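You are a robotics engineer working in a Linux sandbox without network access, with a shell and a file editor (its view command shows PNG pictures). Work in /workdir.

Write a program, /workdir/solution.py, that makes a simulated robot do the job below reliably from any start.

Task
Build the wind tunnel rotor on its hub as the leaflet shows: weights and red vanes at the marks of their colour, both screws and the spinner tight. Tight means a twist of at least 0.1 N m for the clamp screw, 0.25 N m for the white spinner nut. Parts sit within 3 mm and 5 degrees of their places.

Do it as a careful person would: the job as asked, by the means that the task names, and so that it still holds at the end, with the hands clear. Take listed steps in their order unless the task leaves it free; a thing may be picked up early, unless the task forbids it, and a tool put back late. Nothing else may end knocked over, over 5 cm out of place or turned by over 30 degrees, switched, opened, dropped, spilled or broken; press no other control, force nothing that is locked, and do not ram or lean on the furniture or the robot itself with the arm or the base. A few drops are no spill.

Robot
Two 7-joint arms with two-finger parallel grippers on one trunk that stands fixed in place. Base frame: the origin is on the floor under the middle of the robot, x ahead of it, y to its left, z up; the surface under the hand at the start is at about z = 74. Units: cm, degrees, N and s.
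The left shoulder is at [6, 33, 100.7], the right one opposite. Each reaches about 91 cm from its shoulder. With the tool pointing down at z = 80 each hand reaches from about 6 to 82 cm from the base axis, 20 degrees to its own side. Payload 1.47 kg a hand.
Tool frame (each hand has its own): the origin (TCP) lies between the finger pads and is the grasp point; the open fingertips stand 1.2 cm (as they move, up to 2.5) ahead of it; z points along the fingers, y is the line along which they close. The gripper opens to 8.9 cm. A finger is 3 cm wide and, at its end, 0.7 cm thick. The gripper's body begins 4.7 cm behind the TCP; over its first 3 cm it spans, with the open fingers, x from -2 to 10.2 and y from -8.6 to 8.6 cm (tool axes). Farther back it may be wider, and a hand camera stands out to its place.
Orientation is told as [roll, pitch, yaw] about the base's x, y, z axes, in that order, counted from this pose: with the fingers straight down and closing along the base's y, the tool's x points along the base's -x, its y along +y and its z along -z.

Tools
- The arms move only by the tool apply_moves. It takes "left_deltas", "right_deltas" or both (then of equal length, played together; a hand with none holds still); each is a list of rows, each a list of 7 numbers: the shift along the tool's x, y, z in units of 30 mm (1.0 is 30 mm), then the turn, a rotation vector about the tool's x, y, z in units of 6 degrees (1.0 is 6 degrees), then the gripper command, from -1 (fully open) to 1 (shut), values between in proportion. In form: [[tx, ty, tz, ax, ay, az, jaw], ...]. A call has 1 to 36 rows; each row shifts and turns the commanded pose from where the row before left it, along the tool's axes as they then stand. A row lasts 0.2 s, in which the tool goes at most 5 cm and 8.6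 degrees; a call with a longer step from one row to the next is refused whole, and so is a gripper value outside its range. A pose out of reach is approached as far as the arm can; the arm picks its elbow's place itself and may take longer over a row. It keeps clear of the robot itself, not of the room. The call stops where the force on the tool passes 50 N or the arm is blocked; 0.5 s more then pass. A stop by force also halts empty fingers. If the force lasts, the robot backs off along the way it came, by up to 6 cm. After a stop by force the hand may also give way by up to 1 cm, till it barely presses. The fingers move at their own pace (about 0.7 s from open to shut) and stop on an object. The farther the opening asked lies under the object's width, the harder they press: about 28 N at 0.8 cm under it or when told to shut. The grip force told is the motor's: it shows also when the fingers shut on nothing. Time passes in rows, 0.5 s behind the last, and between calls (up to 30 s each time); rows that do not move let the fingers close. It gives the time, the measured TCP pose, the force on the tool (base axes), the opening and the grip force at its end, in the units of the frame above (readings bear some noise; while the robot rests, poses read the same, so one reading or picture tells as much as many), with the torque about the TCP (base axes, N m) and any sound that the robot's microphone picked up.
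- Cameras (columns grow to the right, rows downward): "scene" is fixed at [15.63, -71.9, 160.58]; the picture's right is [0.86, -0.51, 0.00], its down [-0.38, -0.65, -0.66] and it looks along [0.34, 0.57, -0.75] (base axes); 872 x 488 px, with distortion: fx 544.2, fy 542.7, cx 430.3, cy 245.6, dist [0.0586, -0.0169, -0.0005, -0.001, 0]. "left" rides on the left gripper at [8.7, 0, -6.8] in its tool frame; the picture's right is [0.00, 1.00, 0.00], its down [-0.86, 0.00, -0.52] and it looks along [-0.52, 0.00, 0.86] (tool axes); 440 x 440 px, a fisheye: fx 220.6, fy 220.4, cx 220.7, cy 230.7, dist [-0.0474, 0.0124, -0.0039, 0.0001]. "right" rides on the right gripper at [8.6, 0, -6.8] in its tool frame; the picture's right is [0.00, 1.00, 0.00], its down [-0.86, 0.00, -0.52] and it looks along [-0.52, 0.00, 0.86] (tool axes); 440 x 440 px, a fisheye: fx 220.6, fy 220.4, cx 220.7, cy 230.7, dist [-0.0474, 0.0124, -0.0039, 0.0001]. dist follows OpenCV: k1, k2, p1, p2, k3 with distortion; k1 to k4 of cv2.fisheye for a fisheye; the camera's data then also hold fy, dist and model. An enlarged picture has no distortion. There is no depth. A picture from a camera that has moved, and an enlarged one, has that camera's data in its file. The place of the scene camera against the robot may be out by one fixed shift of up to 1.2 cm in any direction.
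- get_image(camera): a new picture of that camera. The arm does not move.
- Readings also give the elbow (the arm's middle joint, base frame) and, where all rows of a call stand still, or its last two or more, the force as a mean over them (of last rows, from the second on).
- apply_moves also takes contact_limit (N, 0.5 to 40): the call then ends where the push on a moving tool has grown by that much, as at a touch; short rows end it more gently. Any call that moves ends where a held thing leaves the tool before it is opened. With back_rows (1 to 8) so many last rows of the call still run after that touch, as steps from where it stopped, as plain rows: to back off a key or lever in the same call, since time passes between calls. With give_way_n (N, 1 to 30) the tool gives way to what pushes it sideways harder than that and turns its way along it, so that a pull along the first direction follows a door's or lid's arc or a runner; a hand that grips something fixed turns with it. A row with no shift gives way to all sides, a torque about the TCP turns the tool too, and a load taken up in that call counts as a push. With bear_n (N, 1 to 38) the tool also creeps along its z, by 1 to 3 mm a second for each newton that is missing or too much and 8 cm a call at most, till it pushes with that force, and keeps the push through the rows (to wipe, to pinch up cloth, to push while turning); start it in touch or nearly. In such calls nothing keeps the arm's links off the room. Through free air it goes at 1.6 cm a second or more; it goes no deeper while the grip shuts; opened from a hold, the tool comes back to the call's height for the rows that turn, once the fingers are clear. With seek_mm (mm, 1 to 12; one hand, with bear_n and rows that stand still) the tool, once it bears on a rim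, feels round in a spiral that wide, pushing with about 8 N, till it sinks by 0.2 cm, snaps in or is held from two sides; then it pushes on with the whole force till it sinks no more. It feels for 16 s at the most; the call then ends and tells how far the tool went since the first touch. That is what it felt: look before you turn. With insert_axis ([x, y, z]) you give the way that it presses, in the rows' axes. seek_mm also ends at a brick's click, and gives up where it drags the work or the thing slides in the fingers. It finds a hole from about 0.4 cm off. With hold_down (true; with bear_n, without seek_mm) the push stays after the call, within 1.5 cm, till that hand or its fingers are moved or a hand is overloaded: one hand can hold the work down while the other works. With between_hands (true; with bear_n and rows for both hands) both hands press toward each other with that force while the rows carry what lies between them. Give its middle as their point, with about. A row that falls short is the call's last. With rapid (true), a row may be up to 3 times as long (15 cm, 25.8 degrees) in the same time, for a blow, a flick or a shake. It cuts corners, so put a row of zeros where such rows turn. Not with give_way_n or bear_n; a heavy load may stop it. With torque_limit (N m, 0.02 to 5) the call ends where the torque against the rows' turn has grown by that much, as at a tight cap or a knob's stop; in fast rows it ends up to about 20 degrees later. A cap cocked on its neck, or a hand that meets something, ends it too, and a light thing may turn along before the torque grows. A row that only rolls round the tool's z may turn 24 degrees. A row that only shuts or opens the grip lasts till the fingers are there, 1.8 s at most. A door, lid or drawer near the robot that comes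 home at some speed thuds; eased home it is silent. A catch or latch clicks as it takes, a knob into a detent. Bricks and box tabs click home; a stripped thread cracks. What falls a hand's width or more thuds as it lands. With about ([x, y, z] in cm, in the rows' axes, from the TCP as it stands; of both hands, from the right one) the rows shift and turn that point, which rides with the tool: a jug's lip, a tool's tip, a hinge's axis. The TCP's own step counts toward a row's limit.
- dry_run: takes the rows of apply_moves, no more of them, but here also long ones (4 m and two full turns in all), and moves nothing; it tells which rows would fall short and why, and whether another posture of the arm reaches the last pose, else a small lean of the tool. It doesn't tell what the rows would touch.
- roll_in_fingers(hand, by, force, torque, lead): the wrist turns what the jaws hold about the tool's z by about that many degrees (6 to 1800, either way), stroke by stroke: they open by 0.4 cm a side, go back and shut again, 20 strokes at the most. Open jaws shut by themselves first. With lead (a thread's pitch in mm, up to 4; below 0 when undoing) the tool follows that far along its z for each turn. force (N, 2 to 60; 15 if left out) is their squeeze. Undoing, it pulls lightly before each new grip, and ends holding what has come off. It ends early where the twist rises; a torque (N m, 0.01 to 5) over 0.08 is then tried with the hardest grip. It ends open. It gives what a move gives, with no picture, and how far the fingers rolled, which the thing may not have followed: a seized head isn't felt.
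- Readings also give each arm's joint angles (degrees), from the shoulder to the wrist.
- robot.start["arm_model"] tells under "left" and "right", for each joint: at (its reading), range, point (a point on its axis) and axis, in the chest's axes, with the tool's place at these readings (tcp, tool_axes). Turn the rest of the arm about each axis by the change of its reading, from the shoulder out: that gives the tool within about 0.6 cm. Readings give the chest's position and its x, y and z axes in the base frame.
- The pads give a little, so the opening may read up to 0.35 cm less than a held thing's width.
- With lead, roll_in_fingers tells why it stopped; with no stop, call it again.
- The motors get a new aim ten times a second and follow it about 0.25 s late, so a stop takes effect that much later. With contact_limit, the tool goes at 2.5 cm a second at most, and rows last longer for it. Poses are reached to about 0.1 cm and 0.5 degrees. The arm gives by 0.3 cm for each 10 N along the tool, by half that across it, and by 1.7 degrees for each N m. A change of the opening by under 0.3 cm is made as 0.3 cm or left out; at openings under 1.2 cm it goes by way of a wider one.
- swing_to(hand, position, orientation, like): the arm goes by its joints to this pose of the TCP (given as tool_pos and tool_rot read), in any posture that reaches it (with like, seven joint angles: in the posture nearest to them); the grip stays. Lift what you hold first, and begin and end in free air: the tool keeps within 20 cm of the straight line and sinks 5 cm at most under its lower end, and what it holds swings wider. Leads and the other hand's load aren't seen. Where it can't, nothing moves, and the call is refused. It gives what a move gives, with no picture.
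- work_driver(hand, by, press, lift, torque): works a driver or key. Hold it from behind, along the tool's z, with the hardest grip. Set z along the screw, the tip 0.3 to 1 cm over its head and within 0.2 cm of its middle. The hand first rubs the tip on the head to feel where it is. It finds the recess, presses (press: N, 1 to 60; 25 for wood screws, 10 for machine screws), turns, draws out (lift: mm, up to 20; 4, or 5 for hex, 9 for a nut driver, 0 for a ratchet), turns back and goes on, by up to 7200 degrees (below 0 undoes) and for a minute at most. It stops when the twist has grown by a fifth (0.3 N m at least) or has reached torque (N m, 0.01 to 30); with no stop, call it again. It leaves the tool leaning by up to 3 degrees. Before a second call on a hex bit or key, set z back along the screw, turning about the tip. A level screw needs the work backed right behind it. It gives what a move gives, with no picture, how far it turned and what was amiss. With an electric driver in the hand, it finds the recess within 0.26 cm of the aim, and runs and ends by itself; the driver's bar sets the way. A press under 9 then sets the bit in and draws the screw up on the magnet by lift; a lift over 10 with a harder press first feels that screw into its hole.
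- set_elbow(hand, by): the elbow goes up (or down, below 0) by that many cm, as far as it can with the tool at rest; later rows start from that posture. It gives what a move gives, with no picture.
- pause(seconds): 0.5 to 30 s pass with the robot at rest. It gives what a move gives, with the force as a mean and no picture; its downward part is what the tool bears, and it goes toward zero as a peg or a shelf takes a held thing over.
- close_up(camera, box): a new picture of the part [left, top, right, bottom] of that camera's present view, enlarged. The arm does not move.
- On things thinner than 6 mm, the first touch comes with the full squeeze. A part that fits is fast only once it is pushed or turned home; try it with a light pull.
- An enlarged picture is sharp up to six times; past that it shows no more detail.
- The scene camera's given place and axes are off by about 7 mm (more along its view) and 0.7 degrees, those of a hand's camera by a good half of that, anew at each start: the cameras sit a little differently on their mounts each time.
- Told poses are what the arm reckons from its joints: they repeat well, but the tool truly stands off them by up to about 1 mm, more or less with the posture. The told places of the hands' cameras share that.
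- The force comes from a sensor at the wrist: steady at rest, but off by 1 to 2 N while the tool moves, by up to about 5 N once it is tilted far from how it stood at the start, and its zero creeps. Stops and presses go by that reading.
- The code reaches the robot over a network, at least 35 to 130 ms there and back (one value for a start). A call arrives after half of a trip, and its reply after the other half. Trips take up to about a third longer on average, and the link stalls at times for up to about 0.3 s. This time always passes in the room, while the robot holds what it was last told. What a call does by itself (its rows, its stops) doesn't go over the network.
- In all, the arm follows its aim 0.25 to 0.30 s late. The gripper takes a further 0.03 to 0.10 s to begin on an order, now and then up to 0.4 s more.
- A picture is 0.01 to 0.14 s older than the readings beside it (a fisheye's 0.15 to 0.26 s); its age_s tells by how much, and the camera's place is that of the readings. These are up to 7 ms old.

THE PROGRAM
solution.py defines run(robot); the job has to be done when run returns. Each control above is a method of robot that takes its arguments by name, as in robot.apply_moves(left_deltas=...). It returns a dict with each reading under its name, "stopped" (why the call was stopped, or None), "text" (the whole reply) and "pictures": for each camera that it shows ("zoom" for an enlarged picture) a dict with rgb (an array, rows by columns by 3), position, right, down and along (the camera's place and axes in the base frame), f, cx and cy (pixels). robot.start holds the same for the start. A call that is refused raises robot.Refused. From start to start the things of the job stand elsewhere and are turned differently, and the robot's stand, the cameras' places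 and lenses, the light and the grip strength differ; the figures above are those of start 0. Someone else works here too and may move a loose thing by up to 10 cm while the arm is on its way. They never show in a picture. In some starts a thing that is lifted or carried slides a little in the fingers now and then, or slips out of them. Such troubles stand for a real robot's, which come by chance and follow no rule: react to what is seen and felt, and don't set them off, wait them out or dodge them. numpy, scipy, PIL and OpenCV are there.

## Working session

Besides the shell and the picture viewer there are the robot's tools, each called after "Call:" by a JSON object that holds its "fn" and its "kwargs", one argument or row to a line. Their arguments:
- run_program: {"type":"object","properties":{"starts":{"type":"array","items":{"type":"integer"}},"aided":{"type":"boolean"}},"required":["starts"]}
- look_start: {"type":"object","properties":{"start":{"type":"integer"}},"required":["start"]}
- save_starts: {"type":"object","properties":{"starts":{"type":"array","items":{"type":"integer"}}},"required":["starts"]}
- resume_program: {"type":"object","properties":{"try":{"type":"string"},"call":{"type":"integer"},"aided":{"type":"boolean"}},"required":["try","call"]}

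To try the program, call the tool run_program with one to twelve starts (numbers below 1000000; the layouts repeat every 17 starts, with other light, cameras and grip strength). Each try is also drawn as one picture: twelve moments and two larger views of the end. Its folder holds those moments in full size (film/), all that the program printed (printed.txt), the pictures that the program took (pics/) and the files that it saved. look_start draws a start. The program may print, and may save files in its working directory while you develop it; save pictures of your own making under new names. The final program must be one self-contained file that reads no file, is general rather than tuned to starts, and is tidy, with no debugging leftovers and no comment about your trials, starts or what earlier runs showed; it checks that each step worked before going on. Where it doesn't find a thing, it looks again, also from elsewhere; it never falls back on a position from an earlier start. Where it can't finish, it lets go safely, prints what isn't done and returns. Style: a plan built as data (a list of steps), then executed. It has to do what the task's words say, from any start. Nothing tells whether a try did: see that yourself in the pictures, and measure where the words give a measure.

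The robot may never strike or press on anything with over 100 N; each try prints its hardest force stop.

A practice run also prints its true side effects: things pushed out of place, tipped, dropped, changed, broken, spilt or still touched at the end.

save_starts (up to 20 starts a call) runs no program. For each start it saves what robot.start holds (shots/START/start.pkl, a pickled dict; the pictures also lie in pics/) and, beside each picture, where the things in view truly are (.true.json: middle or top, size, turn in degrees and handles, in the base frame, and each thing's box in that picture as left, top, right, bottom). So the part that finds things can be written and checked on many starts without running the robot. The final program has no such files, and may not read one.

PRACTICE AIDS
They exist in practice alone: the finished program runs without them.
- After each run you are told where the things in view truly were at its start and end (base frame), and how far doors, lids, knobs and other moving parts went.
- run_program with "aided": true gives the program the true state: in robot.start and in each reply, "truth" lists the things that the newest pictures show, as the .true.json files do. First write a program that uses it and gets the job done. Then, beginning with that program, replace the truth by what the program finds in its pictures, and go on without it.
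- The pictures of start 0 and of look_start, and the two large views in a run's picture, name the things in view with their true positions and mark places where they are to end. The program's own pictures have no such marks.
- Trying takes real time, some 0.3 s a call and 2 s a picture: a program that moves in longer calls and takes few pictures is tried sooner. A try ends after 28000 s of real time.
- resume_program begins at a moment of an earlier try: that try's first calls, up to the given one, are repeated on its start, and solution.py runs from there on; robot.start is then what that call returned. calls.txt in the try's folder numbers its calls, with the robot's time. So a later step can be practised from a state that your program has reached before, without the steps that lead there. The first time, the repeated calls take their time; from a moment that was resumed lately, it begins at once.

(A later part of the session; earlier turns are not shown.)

```bash
cd /workdir && cat src/45_grips.py src/50_cell.py src/55_routes.py
```

```text
# ------------------------------------------------------------------- grips

PAD = 1.55      # half a finger's width
SQUARE = (0, 90, 180, 270)


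@dataclass(eq=False)
class Grip:
    tool: np.ndarray    # the tool's pose in the part's frame
    width: float        # what the fingers close on
    play: float         # how much wider they come down
    cost: float         # how much less this grip is liked than the best


def pinch(tips, along, closing, width, play=1.0, cost=0.0, pitches=(0,), senses=(1, -1)):
    """The grips, either way round, with the fingertips at this point.

    A pitched grip has the lower corner of each fingertip at the same depth.
    """
    grips = []
    for sense, pitch in itertools.product(senses, pitches):
        y, z = sense * unit(closing), unit(along)
        corner = PAD * np.sign(pitch)
        tool = (pose(tips, np.column_stack([np.cross(y, z), y, z])) @ shift(x=-corner * (1 - abs(pitch) / 45))
                @ turn(y=pitch) @ shift(corner, 0, -tip_of(width)))
        grips.append(Grip(tool, width, play, cost + abs(pitch) / 10))
    return grips


def from_above(height, width, play, spins=(0,), pitches=(0, -20, 20, -40, 40), aside=0.0):
    """Grips down to this height, with the part so far from the middle of the pads."""
    return [grip for spin in spins for off in {aside, -aside}
            for grip in pinch(height * EZ + ray(spin + 90, off), -EZ, ray(spin), width, play, 0, pitches, (1,))]


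def from_the_side(edge, beyond, width, roll=0):
    """Grips on a lying round part that leave it free above this edge."""
    side = shift(z=edge) @ turn(y=roll)
    return pinch(put(side, (beyond, 0, -PAD)), side[:3, 0], EY, width, 1.0)


def vane_side_grips():
    """Grips on a vane that lies on either side: by its tenon, across its root and by its blade."""
    grips = []
    for side in (1, -1):
        for edge, roll in ((0.4, 15), (0.4, 0), (0.7, -15), (1.0, -15), (0.95, -30), (1.4, -45)):
            corner = shift(0, 0.25 * side, -edge) @ turn(x=side * roll)
            grips += pinch(put(corner, (0, 0, -PAD)), side * corner[:3, 1], EX, 1.8, 1.0, edge ** 2)
        grips += pinch((-0.1, 0.2 * side, -0.2), side * EY, EZ, 3.2, 1.0, 0.8, (0, -20, 20, -40, 40))
        for x in (5.5, 7.3, 9.0):
            cut = shift(x, 0, 0.7) @ turn(x=blade_twist(x))
            grips += pinch(cut[:3, 3], side * cut[:3, 1], cut[:3, 2], 0.5, 1.0, x / 5, (0, -25, 25))
    return grips


def driver_side_grips():
    """Slanted grips on the top of the driver, and grips from the side that leave its top free."""
    low = [grip for a in SQUARE for grip in pinch(ray(a, 1.6) + 13.5 * EZ, ray(a), ray(a + 90), 4.2, 1.8, 1)]
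    return low + from_above(17.6, 4.2, 1.8, SQUARE, (-20, 20, -35, 35, -50, 50))


# The grips by which a part is fitted, and others by which it can be lifted or handed over.
UPRIGHT, SLANTED = (0,), (-20, 20, -40, 40)
WEIGHT_GRIPS = (from_above(1.9, 1.4, 1.2, aside=0.4), from_the_side(1.3, 0.5, 1.4))
VANE_GRIPS = (pinch(0.3 * EZ, -EZ, EY, 1.8, 0.9, 0, (0, -20, 20), (-1,))
              + pinch(0.3 * EZ, -EZ, EY, 1.8, 0.9, 0.7, (0, -20, 20), (1,)), vane_side_grips())
GRIPS = {
    BLUE_WEIGHT: WEIGHT_GRIPS,
    BRASS_WEIGHT: WEIGHT_GRIPS,
    DOWEL: (from_above(3.15, 1.2, 1.2), from_the_side(2.5, 0.42, 1.2)),
    RED_VANE: VANE_GRIPS,
    BLACK_VANE: VANE_GRIPS,
    CLAMP: (from_above(0.65, 3.8, 1.2, range(0, 180, 30)), []),
    CLAMP_SCREW: (from_above(SHANK - 0.1, 1.08, 1.0, aside=0.35), from_the_side(SHANK - 0.33, 0.2, 0.58, 15)),
    YELLOW: (from_above(0.35, 5.35, 1.4), []),
    GREEN: (from_above(0.3, 5.35, 1.4), []),
    NUT: (from_above(0.3, 5.35, 1.4, pitches=UPRIGHT), from_above(0.3, 5.35, 1.4, pitches=SLANTED)),
    DRIVER: (from_above(16.4, 4.2, 1.8, SQUARE, UPRIGHT), driver_side_grips()),
}


# ----------------------------------------------------------- the workplace

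AREA = ((15, -105), (105, 85))      # the corners of all that the arms can see


def slant(azimuth, elevation):
    return ray(azimuth, math.cos(math.radians(elevation))) + math.sin(math.radians(elevation)) * EZ


class Workplace:
    """The two arms, what they know of the bench, and their ways across it."""

    def __init__(self, robot):
        self.arms = [Arm(robot, "left"), Arm(robot, "right")]
        self.things = []
        self.survey = None
        self.hub, self.blue_holes = None, []
        self.rounds = 0

    def other(self, arm):
        return self.arms[arm is self.arms[0]]

    def loose(self, kind):
        return [t for t in self.things if t.kind is kind and not t.fitted]

    def obstacles(self, *but):
        """All that stands on the bench or is fitted, but for the things named."""
        return [t for t in self.things if t not in but and all(t is not arm.load for arm in self.arms)]

    def posture(self, arm, goal):
        """The arm's joint angles at this pose, if it gets there with its links clear."""
        q = arm.posture(goal)
        return q if q is not None and clearance(self.obstacles(), arm.links(q), [np.eye(4)]) > 0.5 else None

    # Travel.

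    def travel(self, arm, goal, within=0.3):
        """Goes to a pose, with the other arm out of the way unless it holds something."""
        if not self.other(arm).load:
            self.park(self.other(arm))
        self.cross(arm, goal, within)

    def cross(self, arm, goal, within):
        """Goes to a pose by the lowest way that is clear."""
        points, things = arm.skin, self.obstacles() + self.other(arm).bulk
        at_ends = 0.8 * clearance(things, points, [arm.aim, goal], 2.5) - 0.05
        far, angle = gap(arm.aim, goal)

        def raised(where, height):
            where = moved(where, max(height - where[2, 3], 0) * EZ)
            for _ in range(8 if where[2, 3] == height else 0):
                if norm(put(where, (0, 0, -25)) - arm.chain.shoulder) < 60 or arm.chain.solve(where) is not None:
                    break
                where = moved(where, ray(arm.bearing(where[:3, 3]), -2))
            return where
        ways = []
        for height in (0, 83, 86, 89, 92, 96, 100, 105, 110, 116, 122):
            up, over = raised(arm.aim, height), raised(goal, height)
            rise, across, sink = line(arm.aim, up), [up, *arm.glide(up, over), over], line(over, goal)
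            spare = min(clearance(things, points, part, need, need - 2) - need for part, need in
                        ((across, at_ends if far < 9 and angle < 20 else 2.0), (rise + sink, min(at_ends, 0.1))))
            ways.append((spare, rise + across + sink))
            if spare >= 0:
                break
        trace("no clear way", max(way[0] for way in ways)) if spare < 0 else None
        arm.go(max(ways, key=lambda way: way[0])[1], within)

    def park(self, arm):
        if gap(arm.aim, arm.home)[0] > 2:
            self.cross(arm, arm.home, 1.0)
            if not arm.load:
                arm.swing(arm.home)

    def unfold(self):
        """Takes both arms up and apart."""
        for arm in self.arms:
            arm.follow(line(arm.aim, moved(arm.aim, max(arm.home[2, 3] - arm.aim[2, 3], 0) * EZ)))
            arm.follow(line(arm.aim, pose(arm.home[:3, 3], arm.aim[:3, :3])))
            arm.swing(arm.home)

    # Looking.

    def vantage(self, arm, target, toward, distance, screens):
        """A clear pose from which the arm's camera sees the target past the screens, or None."""
        other = self.other(arm)
        points, things = arm.skin, self.obstacles() + (other.bulk if other.load else [])
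        for where in arm.viewpoints(target, toward, distance)[:900]:
            eye = put(where, arm.camera[:3, 3])
            if not any(thing.hides(target[None], eye) for thing in screens) \
                    and clearance(things, points, [where], 2.5, 2.5) >= 2.5 and self.posture(arm, where) is not None:
                return where
        return None

    def look(self, arm, target, toward, distance, border, screens=()):
        """Goes and takes a picture; the list is empty if there is no place to take it from."""
        arm.opening = arm.opening if arm.load else FULL_OPENING
        where = self.vantage(arm, np.asarray(target, float), toward, distance, screens)
        if where is None:
            return []
        self.travel(arm, where, 0.5)
        arm.follow([arm.aim])
        return [arm.close_up(target, border)]

    def look_round(self, place, distance, border):
        """Pictures of a place from above and from two sides, by the nearer arm."""
        arm = min(self.arms, key=lambda a: norm(place - a.chain.shoulder) + 100 * bool(a.load))
        return [view for aside, elevation in ((-90, 58), (0, 90), (90, 58)) for view in
                self.look(arm, place, slant(arm.bearing(place) + aside, elevation), distance, border, self.obstacles())]

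    def scan(self, xs, ys, distance, border):
        """Pictures from above a grid of places, each taken by the arm on its side."""
        views = {arm: [] for arm in self.arms}
        for column, y in enumerate(ys):
            arm = self.arms[int(y < 0)]
            for x in xs[::1 if column % 2 else -1]:
                views[arm] += self.look(arm, (x, y, BENCH), EZ, distance, border)
        return views

    def calibrate(self, arm, guess):
        """Finds the hub's pose for this arm, and with it how the arm's camera sits."""
        centre, bearing = guess[:3, 3], arm.bearing(guess[:3, 3])
        views = []
        for azimuth, elevation in ((-110, 38), (-60, 68), (0, 45), (60, 68), (110, 38)):
            views += self.look(arm, centre, slant(bearing + azimuth, elevation), 26, 9.5)
        where, _ = fit(views, HUB_MARKS, guess, (2, 2, 0.05, 0, 0, 5), 0.4, 2.0, arm=arm)
        where[2, 3] = guess[2, 3]
        where, share = fit(views, HUB_MARKS, where, (1, 1, 0.05, 0, 0, 2), 0.2, 0,
                           [Thing(HUB, moved(where, -0.3 * EZ))], arm=arm)
        trace("calibrated", arm.name, where[:3, 3], round(yaw_of(where), 1), round(share, 2), arm.fix[:3, 3], len(views))
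        if share < 0.6:
            raise Trouble("the hub's marks are not clear")
        arm.hub = where
        return views

    def find_hub(self, overviews, others):
        score, guess = max((spot_hub(overview) for overview in overviews), key=lambda found: found[0])
        trace("hub", round(score, 2))
        if score < 0.003:
            raise Lost("the hub is not to be seen")
        self.things = [Thing(HUB, guess), *others]
        for arm in self.arms[::-1]:
            views = self.calibrate(arm, guess)
        blue = [presence(views, "blue", placed(arm.hub, [circle(1.2) + p])) for p in HUB_RINGS]
        self.blue_holes = list(np.argsort(blue)[2:])
        self.hub = self.things[0].where = arm.hub
        self.things[0].fitted = True

    def find_driver(self, overview):
        """The driver's stand and the driver in it."""
        height = BENCH + 16
        _, place = overview.peak(cv2.GaussianBlur(overview.plan("orange", height)[0], (0, 0), 8), height)
        arm = self.arms[int(place[1] < 0)]
        views = [view for side in (-90, 90)
                 for view in self.look(arm, place, slant(arm.bearing(place) + side, 75), 36, 13)]
        tried = []
        for _, top in Survey(views, place[:2] - 20, place[:2] + 20).matches(DRIVER, shift(z=BENCH) @ IN_STAND, 1):
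            for spin in range(0, 180, 30):
                guess = top @ turn(z=spin) @ inv(IN_STAND)
                tried.append(Thing(STAND_KIND, *fit(views, STAND_KIND.features, guess, (1, 1, 0, 0, 0, 15), 0.8, 1.2)))
        stand = max(tried, key=lambda t: t.quality, default=None)
        note(views, STAND_KIND, stand.where) if stand else None
        return [stand, Thing(DRIVER, stand.where @ IN_STAND)] if stand else []

    def take_stock(self):
        """Looks over the whole bench, each time from other places, and finds all that is not fitted."""
        self.rounds += 1
        offset = 6.0 * (self.rounds % 3 - 1)
        wide = self.scan([56 + offset], np.arange(40, -66, -26.0), 56, 42)
        known = [t for t in self.things if t.fitted]
        for arm in self.arms if not known else ():
            arm.balance[:] = white_balance(wide[arm])
        overview = Survey(sum(wide.values(), []), *AREA).find_bench()
        tools = self.loose(STAND_KIND) + self.loose(DRIVER) if self.loose(DRIVER) else self.find_driver(overview)
        if not known:
            self.find_hub([Survey(views, *AREA) for views in wide.values()], tools + spot(overview, LEAFLET, 1, []))
        known = [t for t in self.things if t.fitted] + tools
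        ys = known[0].middle[1] + offset + np.arange(57, -58, -19.0)
        views = sum(self.scan(np.array([38, 57, 76]) - offset / 2, ys, 42, 20).values(), [])
        self.survey = Survey(views, *AREA, known).find_bench()
        for kind, count in STOCK:
            missing = count - sum(t.kind is kind for t in known)
            known += spot(self.survey, kind, missing, known) if missing else []
        self.things = known
        trace("stock", " ".join(f"{t.kind.name[:5]}:{t.quality:.2f}" for t in known if not t.fitted))

    def examine(self, kind, place):
        """Looks closely at a place. Returns the thing of this kind that is there, if any."""
        views = self.look_round(place, 15 + 1.7 * kind.radius, kind.radius + 2.5)
        if len(views) < 2:
            return None
        half, known = kind.radius + 6, self.obstacles()
        survey = Survey(views, place[:2] - half, place[:2] + half, [t for t in known if t.kind in GRIPS])
        maybe = in_holders(survey, kind, known) + on_the_bench(survey, kind, known)
        if max([t.quality for t in maybe], default=0) < 0.75:
            for thing in on_the_bench(survey, kind, known, propped=True):
                thing.quality -= 0.08
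                maybe.append(thing)
        best = max(maybe, key=lambda t: t.quality, default=None)
        trace("examined", kind.name, place, *((best.middle - place, tilt_of(best.where), best.quality) if best else ()))
        note(views, kind, best.where) if best else None
        return Thing(kind, best.where, best.quality, True) if best and best.quality > 0.35 else None

    def make_sure(self, thing):
        """Finds a thing again, at its place or near it. Forgets it if it is not there."""
        self.things.remove(thing)
        kind, place = thing.kind, thing.middle
        found = self.examine(kind, place)
        if not found:
            views = self.look_round(place, 36, 18)
            nearby = spot(Survey(views, place[:2] - 22, place[:2] + 22, self.obstacles()), kind, 2,
                          self.obstacles()) if views else []
            found = next(filter(None, (self.examine(kind, t.middle) for t in nearby)), None)
        self.things += [found] if found else []
        return found


# ------------------------------------------------------------------ routes

HOVER = 7.5         # from how far back a hand looks at what it is about to take
RELEASE = 0.6       # how far the fingers open to let go

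# A stance is an arm with its grip on a thing that is at the pose where. A route is a list of
# legs, each a pair of stances of one arm; between two legs the thing is handed over.
Stance = namedtuple("Stance", "cost arm grip where")


class Planner(Workplace):
    """Works out by which arms and grips a thing gets to its place."""

    def __init__(self, robot):
        super().__init__(robot)
        self.failures = Counter()       # how often each (arm, grip) has failed in the present step

    def stance(self, arm, thing, where, grip, limit=np.inf):
        """The best of the like ways to hold a thing at this pose, if one costs less than the limit."""
        things, best, taking = self.obstacles(thing), None, where is thing.where
        points = hand(round(grip.width + (grip.play if taking else min(grip.play, RELEASE)), 1)).skin
        at_work = thing.kind is DRIVER and gap(where, self.hub)[0] < 8
        likes, headroom = (ROUND, 3.5) if at_work else (thing.kind.alike, HOVER)
        bearing = arm.bearing(put(where, thing.kind.middle))

        def awkwardness(same):
            tool = same @ grip.tool
            return (grip.cost + 1.5 * self.failures[arm, grip] + tilt_of(tool, -EZ) / 40
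                    + abs(wrap(heading(tool[:3, 1]) - bearing - 90)) / 250)
        for same in sorted((where @ like for like in likes), key=awkwardness):
            tool, cost = same @ grip.tool, awkwardness(same)
            if cost >= limit or tilt_of(tool, -EZ) > 95 or not arm.chain.may_reach(tool):
                continue
            way_in = [tool @ shift(z=-d) for d in (0.15, 1.5, 3, 5, HOVER)]
            if clearance(things, points, way_in, 0.2, 0.15, BENCH - 0.05) < 0.15:
                continue
            eye, tips = put(tool, arm.camera[:3, 3] - HOVER * EZ), put(tool, [(0, 0, 1.5)])
            cost += 1.5 * any(t.hides(tips, eye)[0] for t in things)
            cost += 3 * (0.8 - clearance(things, points, [tool @ shift(z=-d) for d in (0, 3)], 0.8, floor=0))
            q = self.posture(arm, tool) if cost < limit else None
            if q is not None and all(arm.posture(moved(tool, headroom * up)) is not None for up in (-tool[:3, 2], EZ)):
                cost += max(abs(q[6]) - 130, 0) / 30 + max(abs(q[3] - 90) - 60, 0) / 20
                if cost < limit:
                    best, limit = Stance(cost, arm, grip, same), cost
        return best

    def stances(self, thing, where, grips):
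        """All the ways to hold a thing at this pose, the best first."""
        found = (self.stance(arm, thing, where, grip) for arm in self.arms for grip in grips)
        return sorted(filter(None, found), key=lambda s: s.cost)

    def is_handy(self, thing):
        """Whether there is an easy way to take this thing up."""
        fitted = [t for t in self.obstacles(thing) if t.fitted]
        return clearance(fitted, thing.kind.skin, [moved(thing.where, d * EZ) for d in range(3, 12)]) > 0.5 and any(
            self.stance(arm, thing, thing.where, grip, 3.5)
            for grip in sum(GRIPS[thing.kind], []) if grip.cost <= 1 for arm in self.arms)

    def route(self, thing, seat):
        """The best way to get a thing from where it lies to its seat, or None."""
        fitting, others = GRIPS[thing.kind]
        best, limit = None, np.inf
        for grip, arm in itertools.product(sorted(fitting, key=lambda g: g.cost), self.arms):
            start = self.stance(arm, thing, thing.where, grip, limit - grip.cost)
            end = start and self.stance(arm, thing, seat, grip, limit - start.cost)
            if end:
                best, limit = [(start, end)], start.cost + end.cost
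        return best or self.relay(thing, self.stances(thing, thing.where, others), seat, fitting)

    def relay(self, thing, starts, seat, grips):
        """A route from one of these stances on which the thing changes hands once or twice, or None."""
        pairs = itertools.product(starts, self.stances(thing, seat, grips) if starts else [])
        for start, end in sorted(pairs, key=lambda p: p[0].cost + p[1].cost + 5 * (p[0].arm is p[1].arm)):
            helper = self.other(start.arm)
            if end.arm is helper:
                meeting = self.meeting(thing, start.arm, start.grip, end.grip)
                if meeting:
                    return [(start, meeting[0]), (meeting[1], end)]
                continue
            for grip in sorted(GRIPS[thing.kind][1], key=lambda g: g.cost + 1.5 * self.failures[helper, g]):
                back = pairings(thing.kind, start.grip, grip) and self.meeting(thing, helper, grip, end.grip)
                forth = back and self.meeting(thing, start.arm, start.grip, grip)
                if forth:
                    return [(start, forth[0]), (forth[1], back[0]), (back[1], end)]
        return None

    def meeting(self, thing, giver, held, wanted):
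        """The stances of both arms in which one can take a thing from the other, or None."""
        taker, things = self.other(giver), self.obstacles(thing)

        def is_clear(stance):
            tools = [stance.where @ stance.grip.tool @ shift(z=-d) for d in (0, HOVER)]
            points = hand(round(stance.grip.width + stance.grip.play, 1)).skin
            return (clearance(things, points, tools, 2.5, 2.5) >= 2.5
                    and all(self.posture(stance.arm, tool) is not None for tool in tools))
        for like in pairings(thing.kind, held, wanted):
            a, b = held.tool[:3, 2], (like @ wanted.tool)[:3, 2]
            up, left = -unit(a + b), unit(b - a) * giver.side
            level = pose(r=np.array([np.cross(left, up), left, up])) @ pose(-put(held.tool, (0, 0, 2)))
            for height, place, lean, yaw in itertools.product(
                    (9, 14, 22), self.free_places(thing, (44, 0), 4.0, 3), (0, 20), (0, -25, 25)):
                where = pose(place + height * EZ) @ turn(z=yaw) @ turn(y=-lean) @ level
                both = Stance(0, giver, held, where), Stance(0, taker, wanted, where @ like)
                if clearance(things, thing.kind.skin, [where], 2.5) >= 2.5 and all(map(is_clear, both)):
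                    return both
        return None

    def free_places(self, thing, near, room, most, apart=8.0):
        """Places on the bare bench with so much room round them, those near this point first."""
        survey = self.survey
        bare = cv2.morphologyEx(survey.bare, cv2.MORPH_CLOSE, np.ones((45, 45))) & survey.bench
        for other in self.obstacles(thing):
            corners = (other.corners[:, :2] - survey.low) / survey.CELL
            cv2.fillConvexPoly(bare, np.round(corners[hull_of(corners)]).astype(np.int32), 0)
        rows, columns = np.nonzero(cv2.distanceTransform(bare, cv2.DIST_L2, 5)[::4, ::4] * survey.CELL > room)
        spots, places = np.c_[survey.low + 4 * survey.CELL * np.c_[columns, rows], np.full(len(rows), BENCH)], []
        while len(spots) and len(places) < most:
            places.append(spots[np.linalg.norm(spots[:, :2] - near, axis=1).argmin()])
            spots = spots[np.linalg.norm(spots - places[-1], axis=1) > apart]
        return places

    def lay_downs(self, thing, arm, grip, near):
        """The stances in which an arm with this grip can set a thing down, clear of where the blades will be."""
        kind, hub = thing.kind, self.hub[:3, 3]
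        rest = max(kind.rests, key=lambda r: r[2, :3] @ thing.where[2, :3])
        if kind.round and tilt_of(thing.where) > 45:
            rest = kind.rests[-1]
        for place in self.free_places(thing, near, kind.radius + 2.5, 30, 6.0):
            if norm((place - hub)[:2]) > SWEEP + kind.radius + 2:
                turned = [turn(z=yaw) @ rest for yaw in range(0, 360, 360 if tilt_of(rest) < 1 else 45)]
                found = (self.stance(arm, thing, moved(r, (place - put(r, kind.middle)) * (1, 1, 0)), grip)
                         for r in turned)
                yield from sorted(filter(None, found), key=lambda s: s.cost)[:2]

    def detour(self, thing, seat=None):
        """A route to a handy place on the bench, one with a route to the seat if that is given, or None."""
        was = thing.where
        for start in self.stances(thing, was, sum(GRIPS[thing.kind], []))[:3]:
            for end in itertools.islice(self.lay_downs(thing, start.arm, start.grip, (45, 0)), 10):
                thing.where = end.where
                onward, thing.where = self.is_handy(thing) and (seat is None or self.route(thing, seat)), was
                if onward:
                    return [(start, end)]
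        return None


@functools.lru_cache(maxsize=None)
def pairings(kind, held, wanted):
    """The like turns of a thing at which a second hand has room beside the one that holds it."""
    taking = hand(round(wanted.width + wanted.play, 1)).skin
    giving = [Thing(hand(round(held.width + extra, 1)), held.tool) for extra in (0, RELEASE)]
    likes = [like for like in (ROUND[::6] if kind.round else kind.alike) if clearance(
        giving, taking, [like @ wanted.tool @ shift(z=-d) for d in (0, 3, HOVER)], floor=-np.inf) > 0.1]
    return sorted(likes, key=lambda like: round(abs((like @ wanted.tool)[:3, 1] @ held.tool[:3, 1]), 1))
```

```bash
cd /workdir && cat src/60_handling.py src/70_job.py
```

```text
# ---------------------------------------------------------------- handling

# depth: from how far above its seat a part may meet something. entered: within what height of
# its seat it is surely in its last guide.
Fitting = namedtuple("Fitting", "depth entered")
FITTINGS = {BLUE_WEIGHT: Fitting(1.6, 1.25), BRASS_WEIGHT: Fitting(1.6, 1.25), DOWEL: Fitting(1.6, 1.5),
            RED_VANE: Fitting(1.8, 1.4), BLACK_VANE: Fitting(1.8, 1.4), CLAMP: Fitting(6.5, 1.0),
            CLAMP_SCREW: Fitting(0.5, 0.25), YELLOW: Fitting(4.4, 2.4), GREEN: Fitting(2.6, 0.7),
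            NUT: Fitting(0.4, 0.2), DRIVER: Fitting(6.5, 5.0)}


class Handler(Planner):
    """Takes things up, carries them and puts them in or down."""

    def sight(self, arm, thing):
        """Where the arm's camera shows a thing to lie, or None if it is not at its place."""
        view = arm.close_up(thing.corners, 1.5)
        where, share = fit([view], thing.kind.features, thing.where, (0.5, 0.5, 0, 0, 0, 4), 0.25, 0.7,
                           self.obstacles(thing))
        far, angle = gap(where, thing.where)
        trace("sight", thing.kind.name, (where - thing.where)[:2, 3], angle, share)
        note([view], thing.kind, where)
        return where if share > 0.35 and far < 0.7 and angle < 8 else None

    def reach_for(self, arm, thing, grip):
        """From where it hovers, brings the open fingers round a thing."""
        goal = thing.where @ grip.tool
        short = arm.feel(goal, step=0.5, via=goal @ shift(z=1.5 - HOVER))
        trace("reach", short, (inv(goal) @ arm.pose)[:3, 3])
        if short > 0.35:
            thing.sure = False
            raise Trouble(f"the fingers met something on their way to the {thing.kind.name}")

    def close_on(self, arm, thing, grip):
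        arm.open(0)
        trace("width", arm.width, grip.width)
        if not max(0.15, grip.width - 0.45) < arm.width < grip.width + 0.35:
            thing.sure = False
            raise Trouble(f"the fingers closed to {arm.width:.1f} cm, which is not the {thing.kind.name}'s width")
        arm.load, arm.grip = thing, grip

    def take(self, thing, stance):
        """Grips a thing and lifts it clear."""
        _, arm, grip, thing.where = stance
        arm.opening = grip.width + grip.play
        for _ in range(2):
            self.travel(arm, thing.where @ grip.tool @ shift(z=-HOVER))
            where = self.sight(arm, thing)
            if where is None:
                thing.sure = False
                raise Lost(f"the {thing.kind.name} is not where it was")
            thing.where = where
            self.reach_for(arm, thing, grip)
            where = self.sight(arm, thing)
            if where is not None and gap(where, thing.where)[0] < 0.35:
                break
        self.close_on(arm, thing, grip)
        self.lift(arm)

    def lift(self, arm):
        """Draws the load straight up till it is free of whatever it stands in."""
        thing = arm.load
        heights = np.arange(1.0, 8.0)
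        near = [clearance(self.obstacles(), thing.kind.skin, [moved(thing.where, d * EZ)]) < 0.5 for d in heights]
        if arm.feel(moved(arm.aim, (1.5 + max(heights * near)) * EZ), 25, 0.5) > 0.7:
            self.let_go(arm)
            raise Trouble(f"the {thing.kind.name} does not come free")

    def let_go(self, arm):
        """Opens the fingers a little and draws the hand back."""
        if arm.load and arm.load is not self.other(arm).load:
            arm.load.sure = False
        arm.load = None
        if arm.width > arm.opening + 0.12:
            arm.open(arm.width + RELEASE)
        arm.follow(line(arm.aim, arm.aim @ shift(z=-HOVER), 1.5))
        arm.aim = arm.pose

    def hand_over(self, giving, taking):
        giver, taker = giving.arm, taking.arm
        thing, features = giver.load, giver.load.kind.features
        self.travel(giver, giving.where @ giver.grip.tool)
        taker.opening = taking.grip.width + taking.grip.play
        where = taking.where
        for _ in range(3):
            hover = where @ taking.grip.tool @ shift(z=-HOVER)
            self.travel(taker, hover)
            views = [arm.close_up(put(where, thing.kind.corners), 1.2) for arm in (taker, giver)]
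            fingers = [Thing(Kind("fingers", finger_pieces(giver.width)), giver.pose)]
            where, share = fit(views, features, where, (0.5, 0.15, 0.5, 3, 10, 3), 0.3, 0.8, fingers, giver.pose[:3, :3])
            where, _ = fit(views[:1], features, where, (0.1, 0.1, 0, 0, 0, 0), 0.15, 0, fingers, taker.pose[:3, :3])
            trace("handover", (inv(taking.where) @ where)[:3, 3], rotv(inv(taking.where) @ where), share)
            note(views, thing.kind, where)
            if share < 0.3:
                raise Trouble(f"the {thing.kind.name} is not to be made out in the {giver.name} hand")
            if gap(hover, where @ taking.grip.tool @ shift(z=-HOVER))[0] < 1.5:
                break
        giver.grip, thing.where = replace(giver.grip, tool=inv(where) @ giver.pose), where
        self.reach_for(taker, thing, taking.grip)
        self.close_on(taker, thing, taking.grip)
        self.let_go(giver)

    def carry(self, thing, route):
        """Takes a thing up unless it is held, and hands it on as the route says. Returns the last stance."""
        self.failures.update((start.arm, start.grip) for start, _ in route)
        trace("route", thing.kind.name, thing.middle, [(s.arm.name, s.grip.width, round(s.cost + e.cost, 1)) for s, e in route])
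        if route[0][0].arm.load is not thing:
            self.take(thing, route[0][0])
        for (_, giving), (taking, _) in zip(route, route[1:]):
            self.hand_over(giving, taking)
        return route[-1][1]

    def check_load(self, arm, thorough=False):
        """Sees how the load sits in the fingers. If it has shifted, the other hand's camera looks too."""
        thing, features, things = arm.load, arm.load.kind.features, self.obstacles()
        view = arm.close_up(thing.corners, 1.2)
        guess, axes = view.tool @ inv(arm.grip.tool), view.tool[:3, :3]
        spin = 2 if thing.kind is CLAMP else 0
        where, share = fit([view], features, guess, (0.2, 0.05, 0, 0, 0, spin), 0.2, 0.5, things, axes)
        trace("load", (inv(view.tool) @ where - inv(arm.grip.tool))[:3, 3], gap(where, guess)[1], share)
        if thorough or share < 0.45 or gap(where, guess)[0] > 0.22:
            helper = self.other(arm)
            side = axes[:, 1] * np.sign(axes[:, 1] @ (helper.chain.shoulder - thing.middle))
            views = self.look(helper, thing.middle, slant(heading(side), 25), 14 + 1.5 * thing.kind.radius,
                              thing.kind.radius + 1.5, things)
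            self.park(helper)
            where, share = fit([view, *views], features, guess, (1, 0.05, 1, 0, 15, 2 * spin), 0.5, 1.2, things, axes)
            where, _ = fit([view], features, where, (0.1, 0.05, 0, 0, 0, 0), 0.15, 0, things, axes)
            trace("load2", (inv(view.tool) @ where - inv(arm.grip.tool))[:3, 3], gap(where, guess)[1], share, len(views))
            note(views, thing.kind, where)
            if share < 0.3:
                raise Trouble(f"the {thing.kind.name} is not to be made out in the {arm.name} hand")
        note([view], thing.kind, where)
        arm.grip = replace(arm.grip, tool=inv(where) @ view.tool)

    def insert(self, arm, seat):
        """Puts the load into its seat, and keeps hold of it."""
        kind = arm.load.kind
        depth, entered = FITTINGS[kind]
        for attempt in range(3):
            self.travel(arm, moved(seat, (depth + 2) * EZ) @ arm.grip.tool)
            self.check_load(arm, attempt > 0)
            goal = seat @ arm.grip.tool
            arm.move(moved(goal, (depth + 0.4) * EZ), within=0.06)
            for touch in range(3):
                left = arm.feel(moved(arm.aim, (goal[2, 3] - 0.5 - arm.aim[2, 3]) * EZ), step=0.3) - 0.5
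                trace("insert", kind.name, left, arm.read("force"), (arm.pose - goal)[:2, 3])
                if left < entered:
                    if left > 0.25:
                        left = arm.push(goal[2, 3] + 0.1, 20) - goal[2, 3]
                        trace("pushed", left)
                    if left < max(0.25, entered - 0.5):
                        return
                if touch < 2:
                    arm.seek(0.35)
            self.lift(arm)
        raise Trouble(f"the {kind.name} does not go into its place")

    def set_down(self, arm, where):
        goal = where @ arm.grip.tool
        self.travel(arm, moved(goal, 3 * EZ))
        arm.feel(moved(goal, -1.5 * EZ))
        self.let_go(arm)

    def put_aside(self, thing, seat=None):
        """Moves a thing to a handy place on the bench."""
        route = self.detour(thing, seat)
        if not route:
            thing.sure = False
            raise Trouble(f"there is no way to get at the {thing.kind.name}")
        end = self.carry(thing, route)
        self.set_down(end.arm, end.where)

    def put_away(self, arm):
        """Frees a hand: the driver goes back into its stand, anything else onto the bench."""
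        thing = arm.load
        self.lift(arm)
        if thing.kind is DRIVER:
            seat, start = self.loose(STAND_KIND)[0].where @ IN_STAND, Stance(0, arm, arm.grip, thing.where)
            end = self.stance(arm, thing, seat, arm.grip)
            route = [(start, end)] if end else self.relay(thing, [start], seat, sum(GRIPS[DRIVER], []))
            if route:
                arm = self.carry(thing, route).arm
                self.insert(arm, seat)
                self.let_go(arm)
                thing.where, thing.sure = seat, True
                return
        end = next(self.lay_downs(thing, arm, arm.grip, thing.middle[:2]), None)
        place = self.free_places(thing, (45, 15 * arm.side), thing.kind.radius + 3, 1)[0]
        self.set_down(arm, end.where if end else thing.kind.settled(moved(thing.where, place - thing.middle)))

    def free_hands(self):
        """Gets both hands empty and clear of everything."""
        for arm in sorted(self.arms, key=lambda a: bool(a.load)):
            if arm.load:
                self.put_away(arm)
            elif clearance(self.obstacles() + self.other(arm).bulk, arm.skin, [arm.aim], 1.5) < 1.5:
                self.let_go(arm)


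# ----------------------------------------------------------------- the job

SCREW_SET, BIT_HOME = 1.22, 1.83        # above the hub: a loose screw's foot, the bit's tip in a tight one
SPINNER_SET, SPINNER_HOME = 7.5, 6.6    # the spinner's foot on the end of its thread, and when it is tight
SCREW_TWIST, SPINNER_TWIST = 0.3, 0.4   # N m
# How the fingertips are put on top of a part to feel its height and to press it home.
TOUCHES = {kind: from_above(top, opening, 0, (0,) if kind.round else SQUARE, (0, -20, 20)) for kind, top, opening in (
    (BLUE_WEIGHT, 2.8, 0), (BRASS_WEIGHT, 2.8, 0), (DOWEL, 4.4, 0), (RED_VANE, 1.38, 0), (BLACK_VANE, 1.38, 0),
    (CLAMP, 2.1, 2.4), (YELLOW, 1.8, 3.0), (GREEN, 1.3, 3.0), (NUT, 5.6, 0))}


class Job(Handler):
    """The steps of the build."""

    def part_at(self, kind, seat):
        return next((t for t in self.things if t.fitted and t.kind is kind and gap(t.where, seat)[0] < 1.5), None)

    def as_reckoned(self, arm, where):
        """A pose at the hub, as this arm has to be told it."""
        return arm.hub @ inv(self.hub) @ where

    def next_part(self, kind, seat):
        """The loose thing of this kind that is nearest to the seat. Looks for one if none is known."""
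        for _ in range(12):
            if not self.loose(kind):
                self.take_stock()
            thing = min(self.loose(kind), key=lambda t: norm(t.middle - seat[:3, 3]), default=None)
            if not thing:
                break
            thing = thing if thing.sure else self.make_sure(thing)
            if thing:
                return thing
        raise Lost(f"no {kind.name} is to be seen")

    def clear_the_way(self, vane, seat):
        """Moves aside the parts that this vane's blade would shut in."""
        blade = Thing(vane.kind, seat)
        blade.fitted = True
        for thing in self.obstacles(vane):
            if thing.kind in GRIPS and not thing.fitted and norm(thing.middle - blade.middle) < 22:
                self.things.append(blade)
                stays_handy = self.is_handy(thing)
                self.things.remove(blade)
                if not stays_handy and self.is_handy(thing):
                    thing = thing if thing.sure else self.make_sure(thing)
                    if thing:
                        self.put_aside(thing)

    def bring(self, kind, seat):
        """Gets a thing of this kind into a hand that can fit it. Returns the stance to fit it in."""
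        for _ in range(3):
            thing = self.next_part(kind, seat)
            if kind in (RED_VANE, BLACK_VANE):
                self.clear_the_way(thing, seat)
            route = self.route(thing, seat)
            if route:
                return self.carry(thing, route)
            self.put_aside(thing, seat)
        raise Trouble(f"there is no way to bring the {kind.name} to its place")

    def height_of(self, arm, thing, seat, press):
        """Feels how far a part stands above its seat, after pressing it down if that is asked."""
        stance = next(filter(None, (self.stance(a, thing, seat, grip) for grip in sorted(
            TOUCHES[thing.kind], key=lambda g: g.cost) for a in (arm, self.other(arm)))), None)
        if not stance:
            raise Trouble(f"the top of the {thing.kind.name} is out of reach")
        arm, goal = stance.arm, self.as_reckoned(stance.arm, stance.where) @ stance.grip.tool
        arm.opening = stance.grip.width
        self.travel(arm, moved(goal, 2.5 * EZ), 0.15)
        height = arm.feel(moved(goal, -0.8 * EZ), step=0.3) - 0.8
        trace("height", thing.kind.name, height)
        if press and height > 0.12:
            arm.push(goal[2, 3], 36)
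            height = arm.feel(moved(arm.aim, -0.8 * EZ), step=0.2) * 0 + arm.pose[2, 3] - goal[2, 3]
            trace("pressed", height)
        self.let_go(arm)
        return height

    def fit_part(self, kind, seat):
        _, arm, _, where = self.bring(kind, seat)
        thing = arm.load
        self.insert(arm, self.as_reckoned(arm, where))
        self.let_go(arm)
        thing.where = seat.copy()
        if kind is CLAMP_SCREW:
            if self.sight(arm, thing) is None:
                raise Lost("the screw did not stay in its hole")
        else:
            height = self.height_of(arm, thing, seat, True)
            if abs(height) > 0.25:
                thing.where, thing.sure = moved(seat, height * EZ), height > 0
                raise Trouble(f"the top of the {kind.name} is {height:.1f} cm off its height")
        thing.fitted = True

    def aim_driver(self, arm, screw, head):
        """Sets the bit over a screw's head. A touch on the disc beside it tells how far the bit stands out."""
        outward = unit((head - arm.hub)[:3, 3] * (1, 1, 0))
        beside = moved(head, 1.6 * outward + (POST_HEIGHT + DISC_THICKNESS + arm.hub[2, 3] - head[2, 3]) * EZ)
        self.travel(arm, moved(beside, 3.5 * EZ) @ arm.grip.tool)
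        self.check_load(arm)
        arm.move(moved(beside, 2 * EZ) @ arm.grip.tool)
        longer = arm.feel(moved(beside, -1.5 * EZ) @ arm.grip.tool, 3, 0.3) - 1.5
        trace("bit", longer)
        if longer < -1.3:
            raise Trouble("the bit does not reach the disc")
        arm.grip = replace(arm.grip, tool=shift(z=longer) @ arm.grip.tool)
        arm.move(moved(head, 1.6 * outward + 0.7 * EZ) @ arm.grip.tool, 1.0)
        view = arm.close_up([head[:3, 3], arm.load.where[:3, 3]], 2.0)
        tip, _ = fit([view], [([BIT_TIP], "any")], view.tool @ inv(arm.grip.tool), (0.2, 0.2, 0, 0, 0, 0), 0.25, 0.4)
        where, share = fit([view], [(SCREW[1:], "any")], moved(head, -(SHANK + HEAD) * EZ), (0.1, 0.1, 0, 0, 0, 0), 0.2)
        trace("aim", (tip - view.tool @ inv(arm.grip.tool))[:2, 3], (where - head)[:2, 3], share)
        note([view], DRIVER, tip)
        note([view], CLAMP_SCREW, where)
        if share < 0.25:
            screw.fitted = screw.sure = False
            raise Lost("the screw is not in its hole")
        arm.grip = replace(arm.grip, tool=inv(tip) @ view.tool)
        arm.move(pose(put(where, (0, 0, SHANK + HEAD + 0.7)), head[:3, :3]) @ arm.grip.tool, 1.0, 0.06)

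    def tighten_screw(self, kind, seat):
        screw, head = self.part_at(kind, seat), seat @ shift(z=SHANK + HEAD)
        stance = next((self.stance(arm, arm.load, head, arm.grip) for arm in self.arms if arm.load), None)
        if not stance:
            self.free_hands()
            stance = self.bring(DRIVER, head)
        arm = stance.arm
        self.aim_driver(arm, screw, self.as_reckoned(arm, stance.where))
        for _ in range(3):
            report = arm.call("work_driver", by=3600, press=10, lift=4, torque=SCREW_TWIST)
            height = arm.load.where[2, 3] - arm.hub[2, 3] - BIT_HOME
            trace("driven", height)
            screw.tight = "twist" in report and abs(height) < 0.3
            if screw.tight or arm.reading["stopped"]:
                break
        self.lift(arm)
        if not screw.tight:
            raise Trouble(f"the screw is not tight; the bit ended {height:.1f} cm above its depth")

    def start_spinner(self, kind, seat):
        _, arm, _, where = self.bring(kind, seat)
        self.insert(arm, self.as_reckoned(arm, where))
        spinner = arm.load
        spinner.where, spinner.fitted = seat.copy(), True
        self.roll(arm, 540)
        self.let_go(arm)

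    def roll(self, arm, by):
        """Turns the spinner down its thread. Tells whether it has come tight."""
        arm.load = None
        report = arm.call("roll_in_fingers", by=by, lead=1.5, torque=SPINNER_TWIST)
        arm.opening = arm.width
        return "torque asked for" in report

    def tighten_spinner(self, kind, seat):
        spinner = self.part_at(kind, seat)
        stances = self.stances(spinner, spinner.where, GRIPS[kind][0])
        if not stances:
            raise Trouble("the spinner is out of reach")
        _, arm, grip, where = stances[0]
        goal = self.as_reckoned(arm, moved(where, -0.3 * EZ)) @ grip.tool
        arm.opening = grip.width + grip.play
        self.travel(arm, goal @ shift(z=-HOVER), 0.1)
        tight = arm.feel(goal, step=0.5) < 0.35 and any(self.roll(arm, 1800) for _ in range(6))
        self.let_go(arm)
        height = self.height_of(arm, spinner, moved(seat, (SPINNER_HOME - SPINNER_SET) * EZ), False)
        spinner.tight = tight and abs(height) < 0.25
        if not spinner.tight:
            raise Trouble(f"the spinner is not tight; its top is {height:.1f} cm off its height")

    def is_fitted(self, kind, seat):
        return bool(self.part_at(kind, seat))

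    def is_tight(self, kind, seat):
        return self.is_fitted(kind, seat) and self.part_at(kind, seat).tight

    def put_back(self, kind, seat):
        self.free_hands()

    def is_back(self, kind, seat):
        return not any(arm.load for arm in self.arms)


Step = namedtuple("Step", "name action check kind seat")


def make_plan(hub, blue_holes):
    """The steps in the leaflet's order, with their seats in the base frame."""
    def fitting(kind, seats):
        return [Step(f"fit {kind.name} {i + 1}", Job.fit_part, Job.is_fitted, kind, hub @ seat)
                for i, seat in enumerate(seats)]
    holes = [pose(ring - 1.6 * EZ) for ring in HUB_RINGS]
    sockets = [turn(z=45 * k) @ shift(x=SOCKET_CIRCLE) for k in range(8)]
    screws = [pose(ray(angle, BOLT_CIRCLE) + SCREW_SET * EZ) for angle in (67.5, 247.5)]
    return [
        *fitting(BLUE_WEIGHT, [holes[k] for k in range(4) if k in blue_holes]),
        *fitting(BRASS_WEIGHT, [holes[k] for k in range(4) if k not in blue_holes]),
        *fitting(DOWEL, [pose(ray(angle, BOLT_CIRCLE) - 1.6 * EZ) for angle in (-22.5, 157.5)]),
        *fitting(RED_VANE, sockets[::4]),
        *fitting(BLACK_VANE, sockets[1:4] + sockets[5:]),
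        *fitting(CLAMP, [turn(z=67.5) @ shift(z=POST_HEIGHT)]),
        *fitting(CLAMP_SCREW, screws),
        *(Step(f"tighten screw {i + 1}", Job.tighten_screw, Job.is_tight, CLAMP_SCREW, hub @ seat)
          for i, seat in enumerate(screws)),
        Step("put the driver back", Job.put_back, Job.is_back, DRIVER, None),
        *fitting(YELLOW, [shift(z=3.5)]),
        *fitting(GREEN, [shift(z=5.3)]),
        Step("start the spinner on its thread", Job.start_spinner, Job.is_fitted, NUT, hub @ shift(z=SPINNER_SET)),
        Step("tighten the spinner", Job.tighten_spinner, Job.is_tight, NUT, hub @ shift(z=SPINNER_SET)),
    ]


def attempt(robot, name, action, *arguments):
    """Runs an action and tells whether it went through."""
    try:
        action(*arguments)
    except (Trouble, robot.Refused) as trouble:
        print(f"{name}: {trouble}")
        trace("TROUBLE", name, trouble)
        return False
    return True


def execute(robot, job, plan):
    """Works at the first step that is not done till all are done, or till one has failed too often."""
    tries = Counter()
    while True:
        step = next((s for s in plan if not s.check(job, s.kind, s.seat)), None)
        if not step or tries[step.name] >= 6:
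            return
        tries[step.name] += 1
        trace("STEP", step.name)
        if attempt(robot, step.name, step.action, job, step.kind, step.seat):
            job.failures.clear()
        elif not any(attempt(robot, "free the hands", job.free_hands) for _ in range(4)):
            return


def run(robot):
    job = Job(robot)
    job.unfold()
    if not any(attempt(robot, "look over the bench", job.take_stock) for _ in range(3)):
        print("Not done: the whole build, as the hub was not found.")
        return
    plan = make_plan(job.hub, job.blue_holes)
    execute(robot, job, plan)
    for arm in job.arms:
        attempt(robot, "clear the hands", job.park, arm)
    left = [step.name for step in plan if not step.check(job, step.kind, step.seat)]
    print("Not done: " + ", ".join(left) if left else "The rotor is built.")
```

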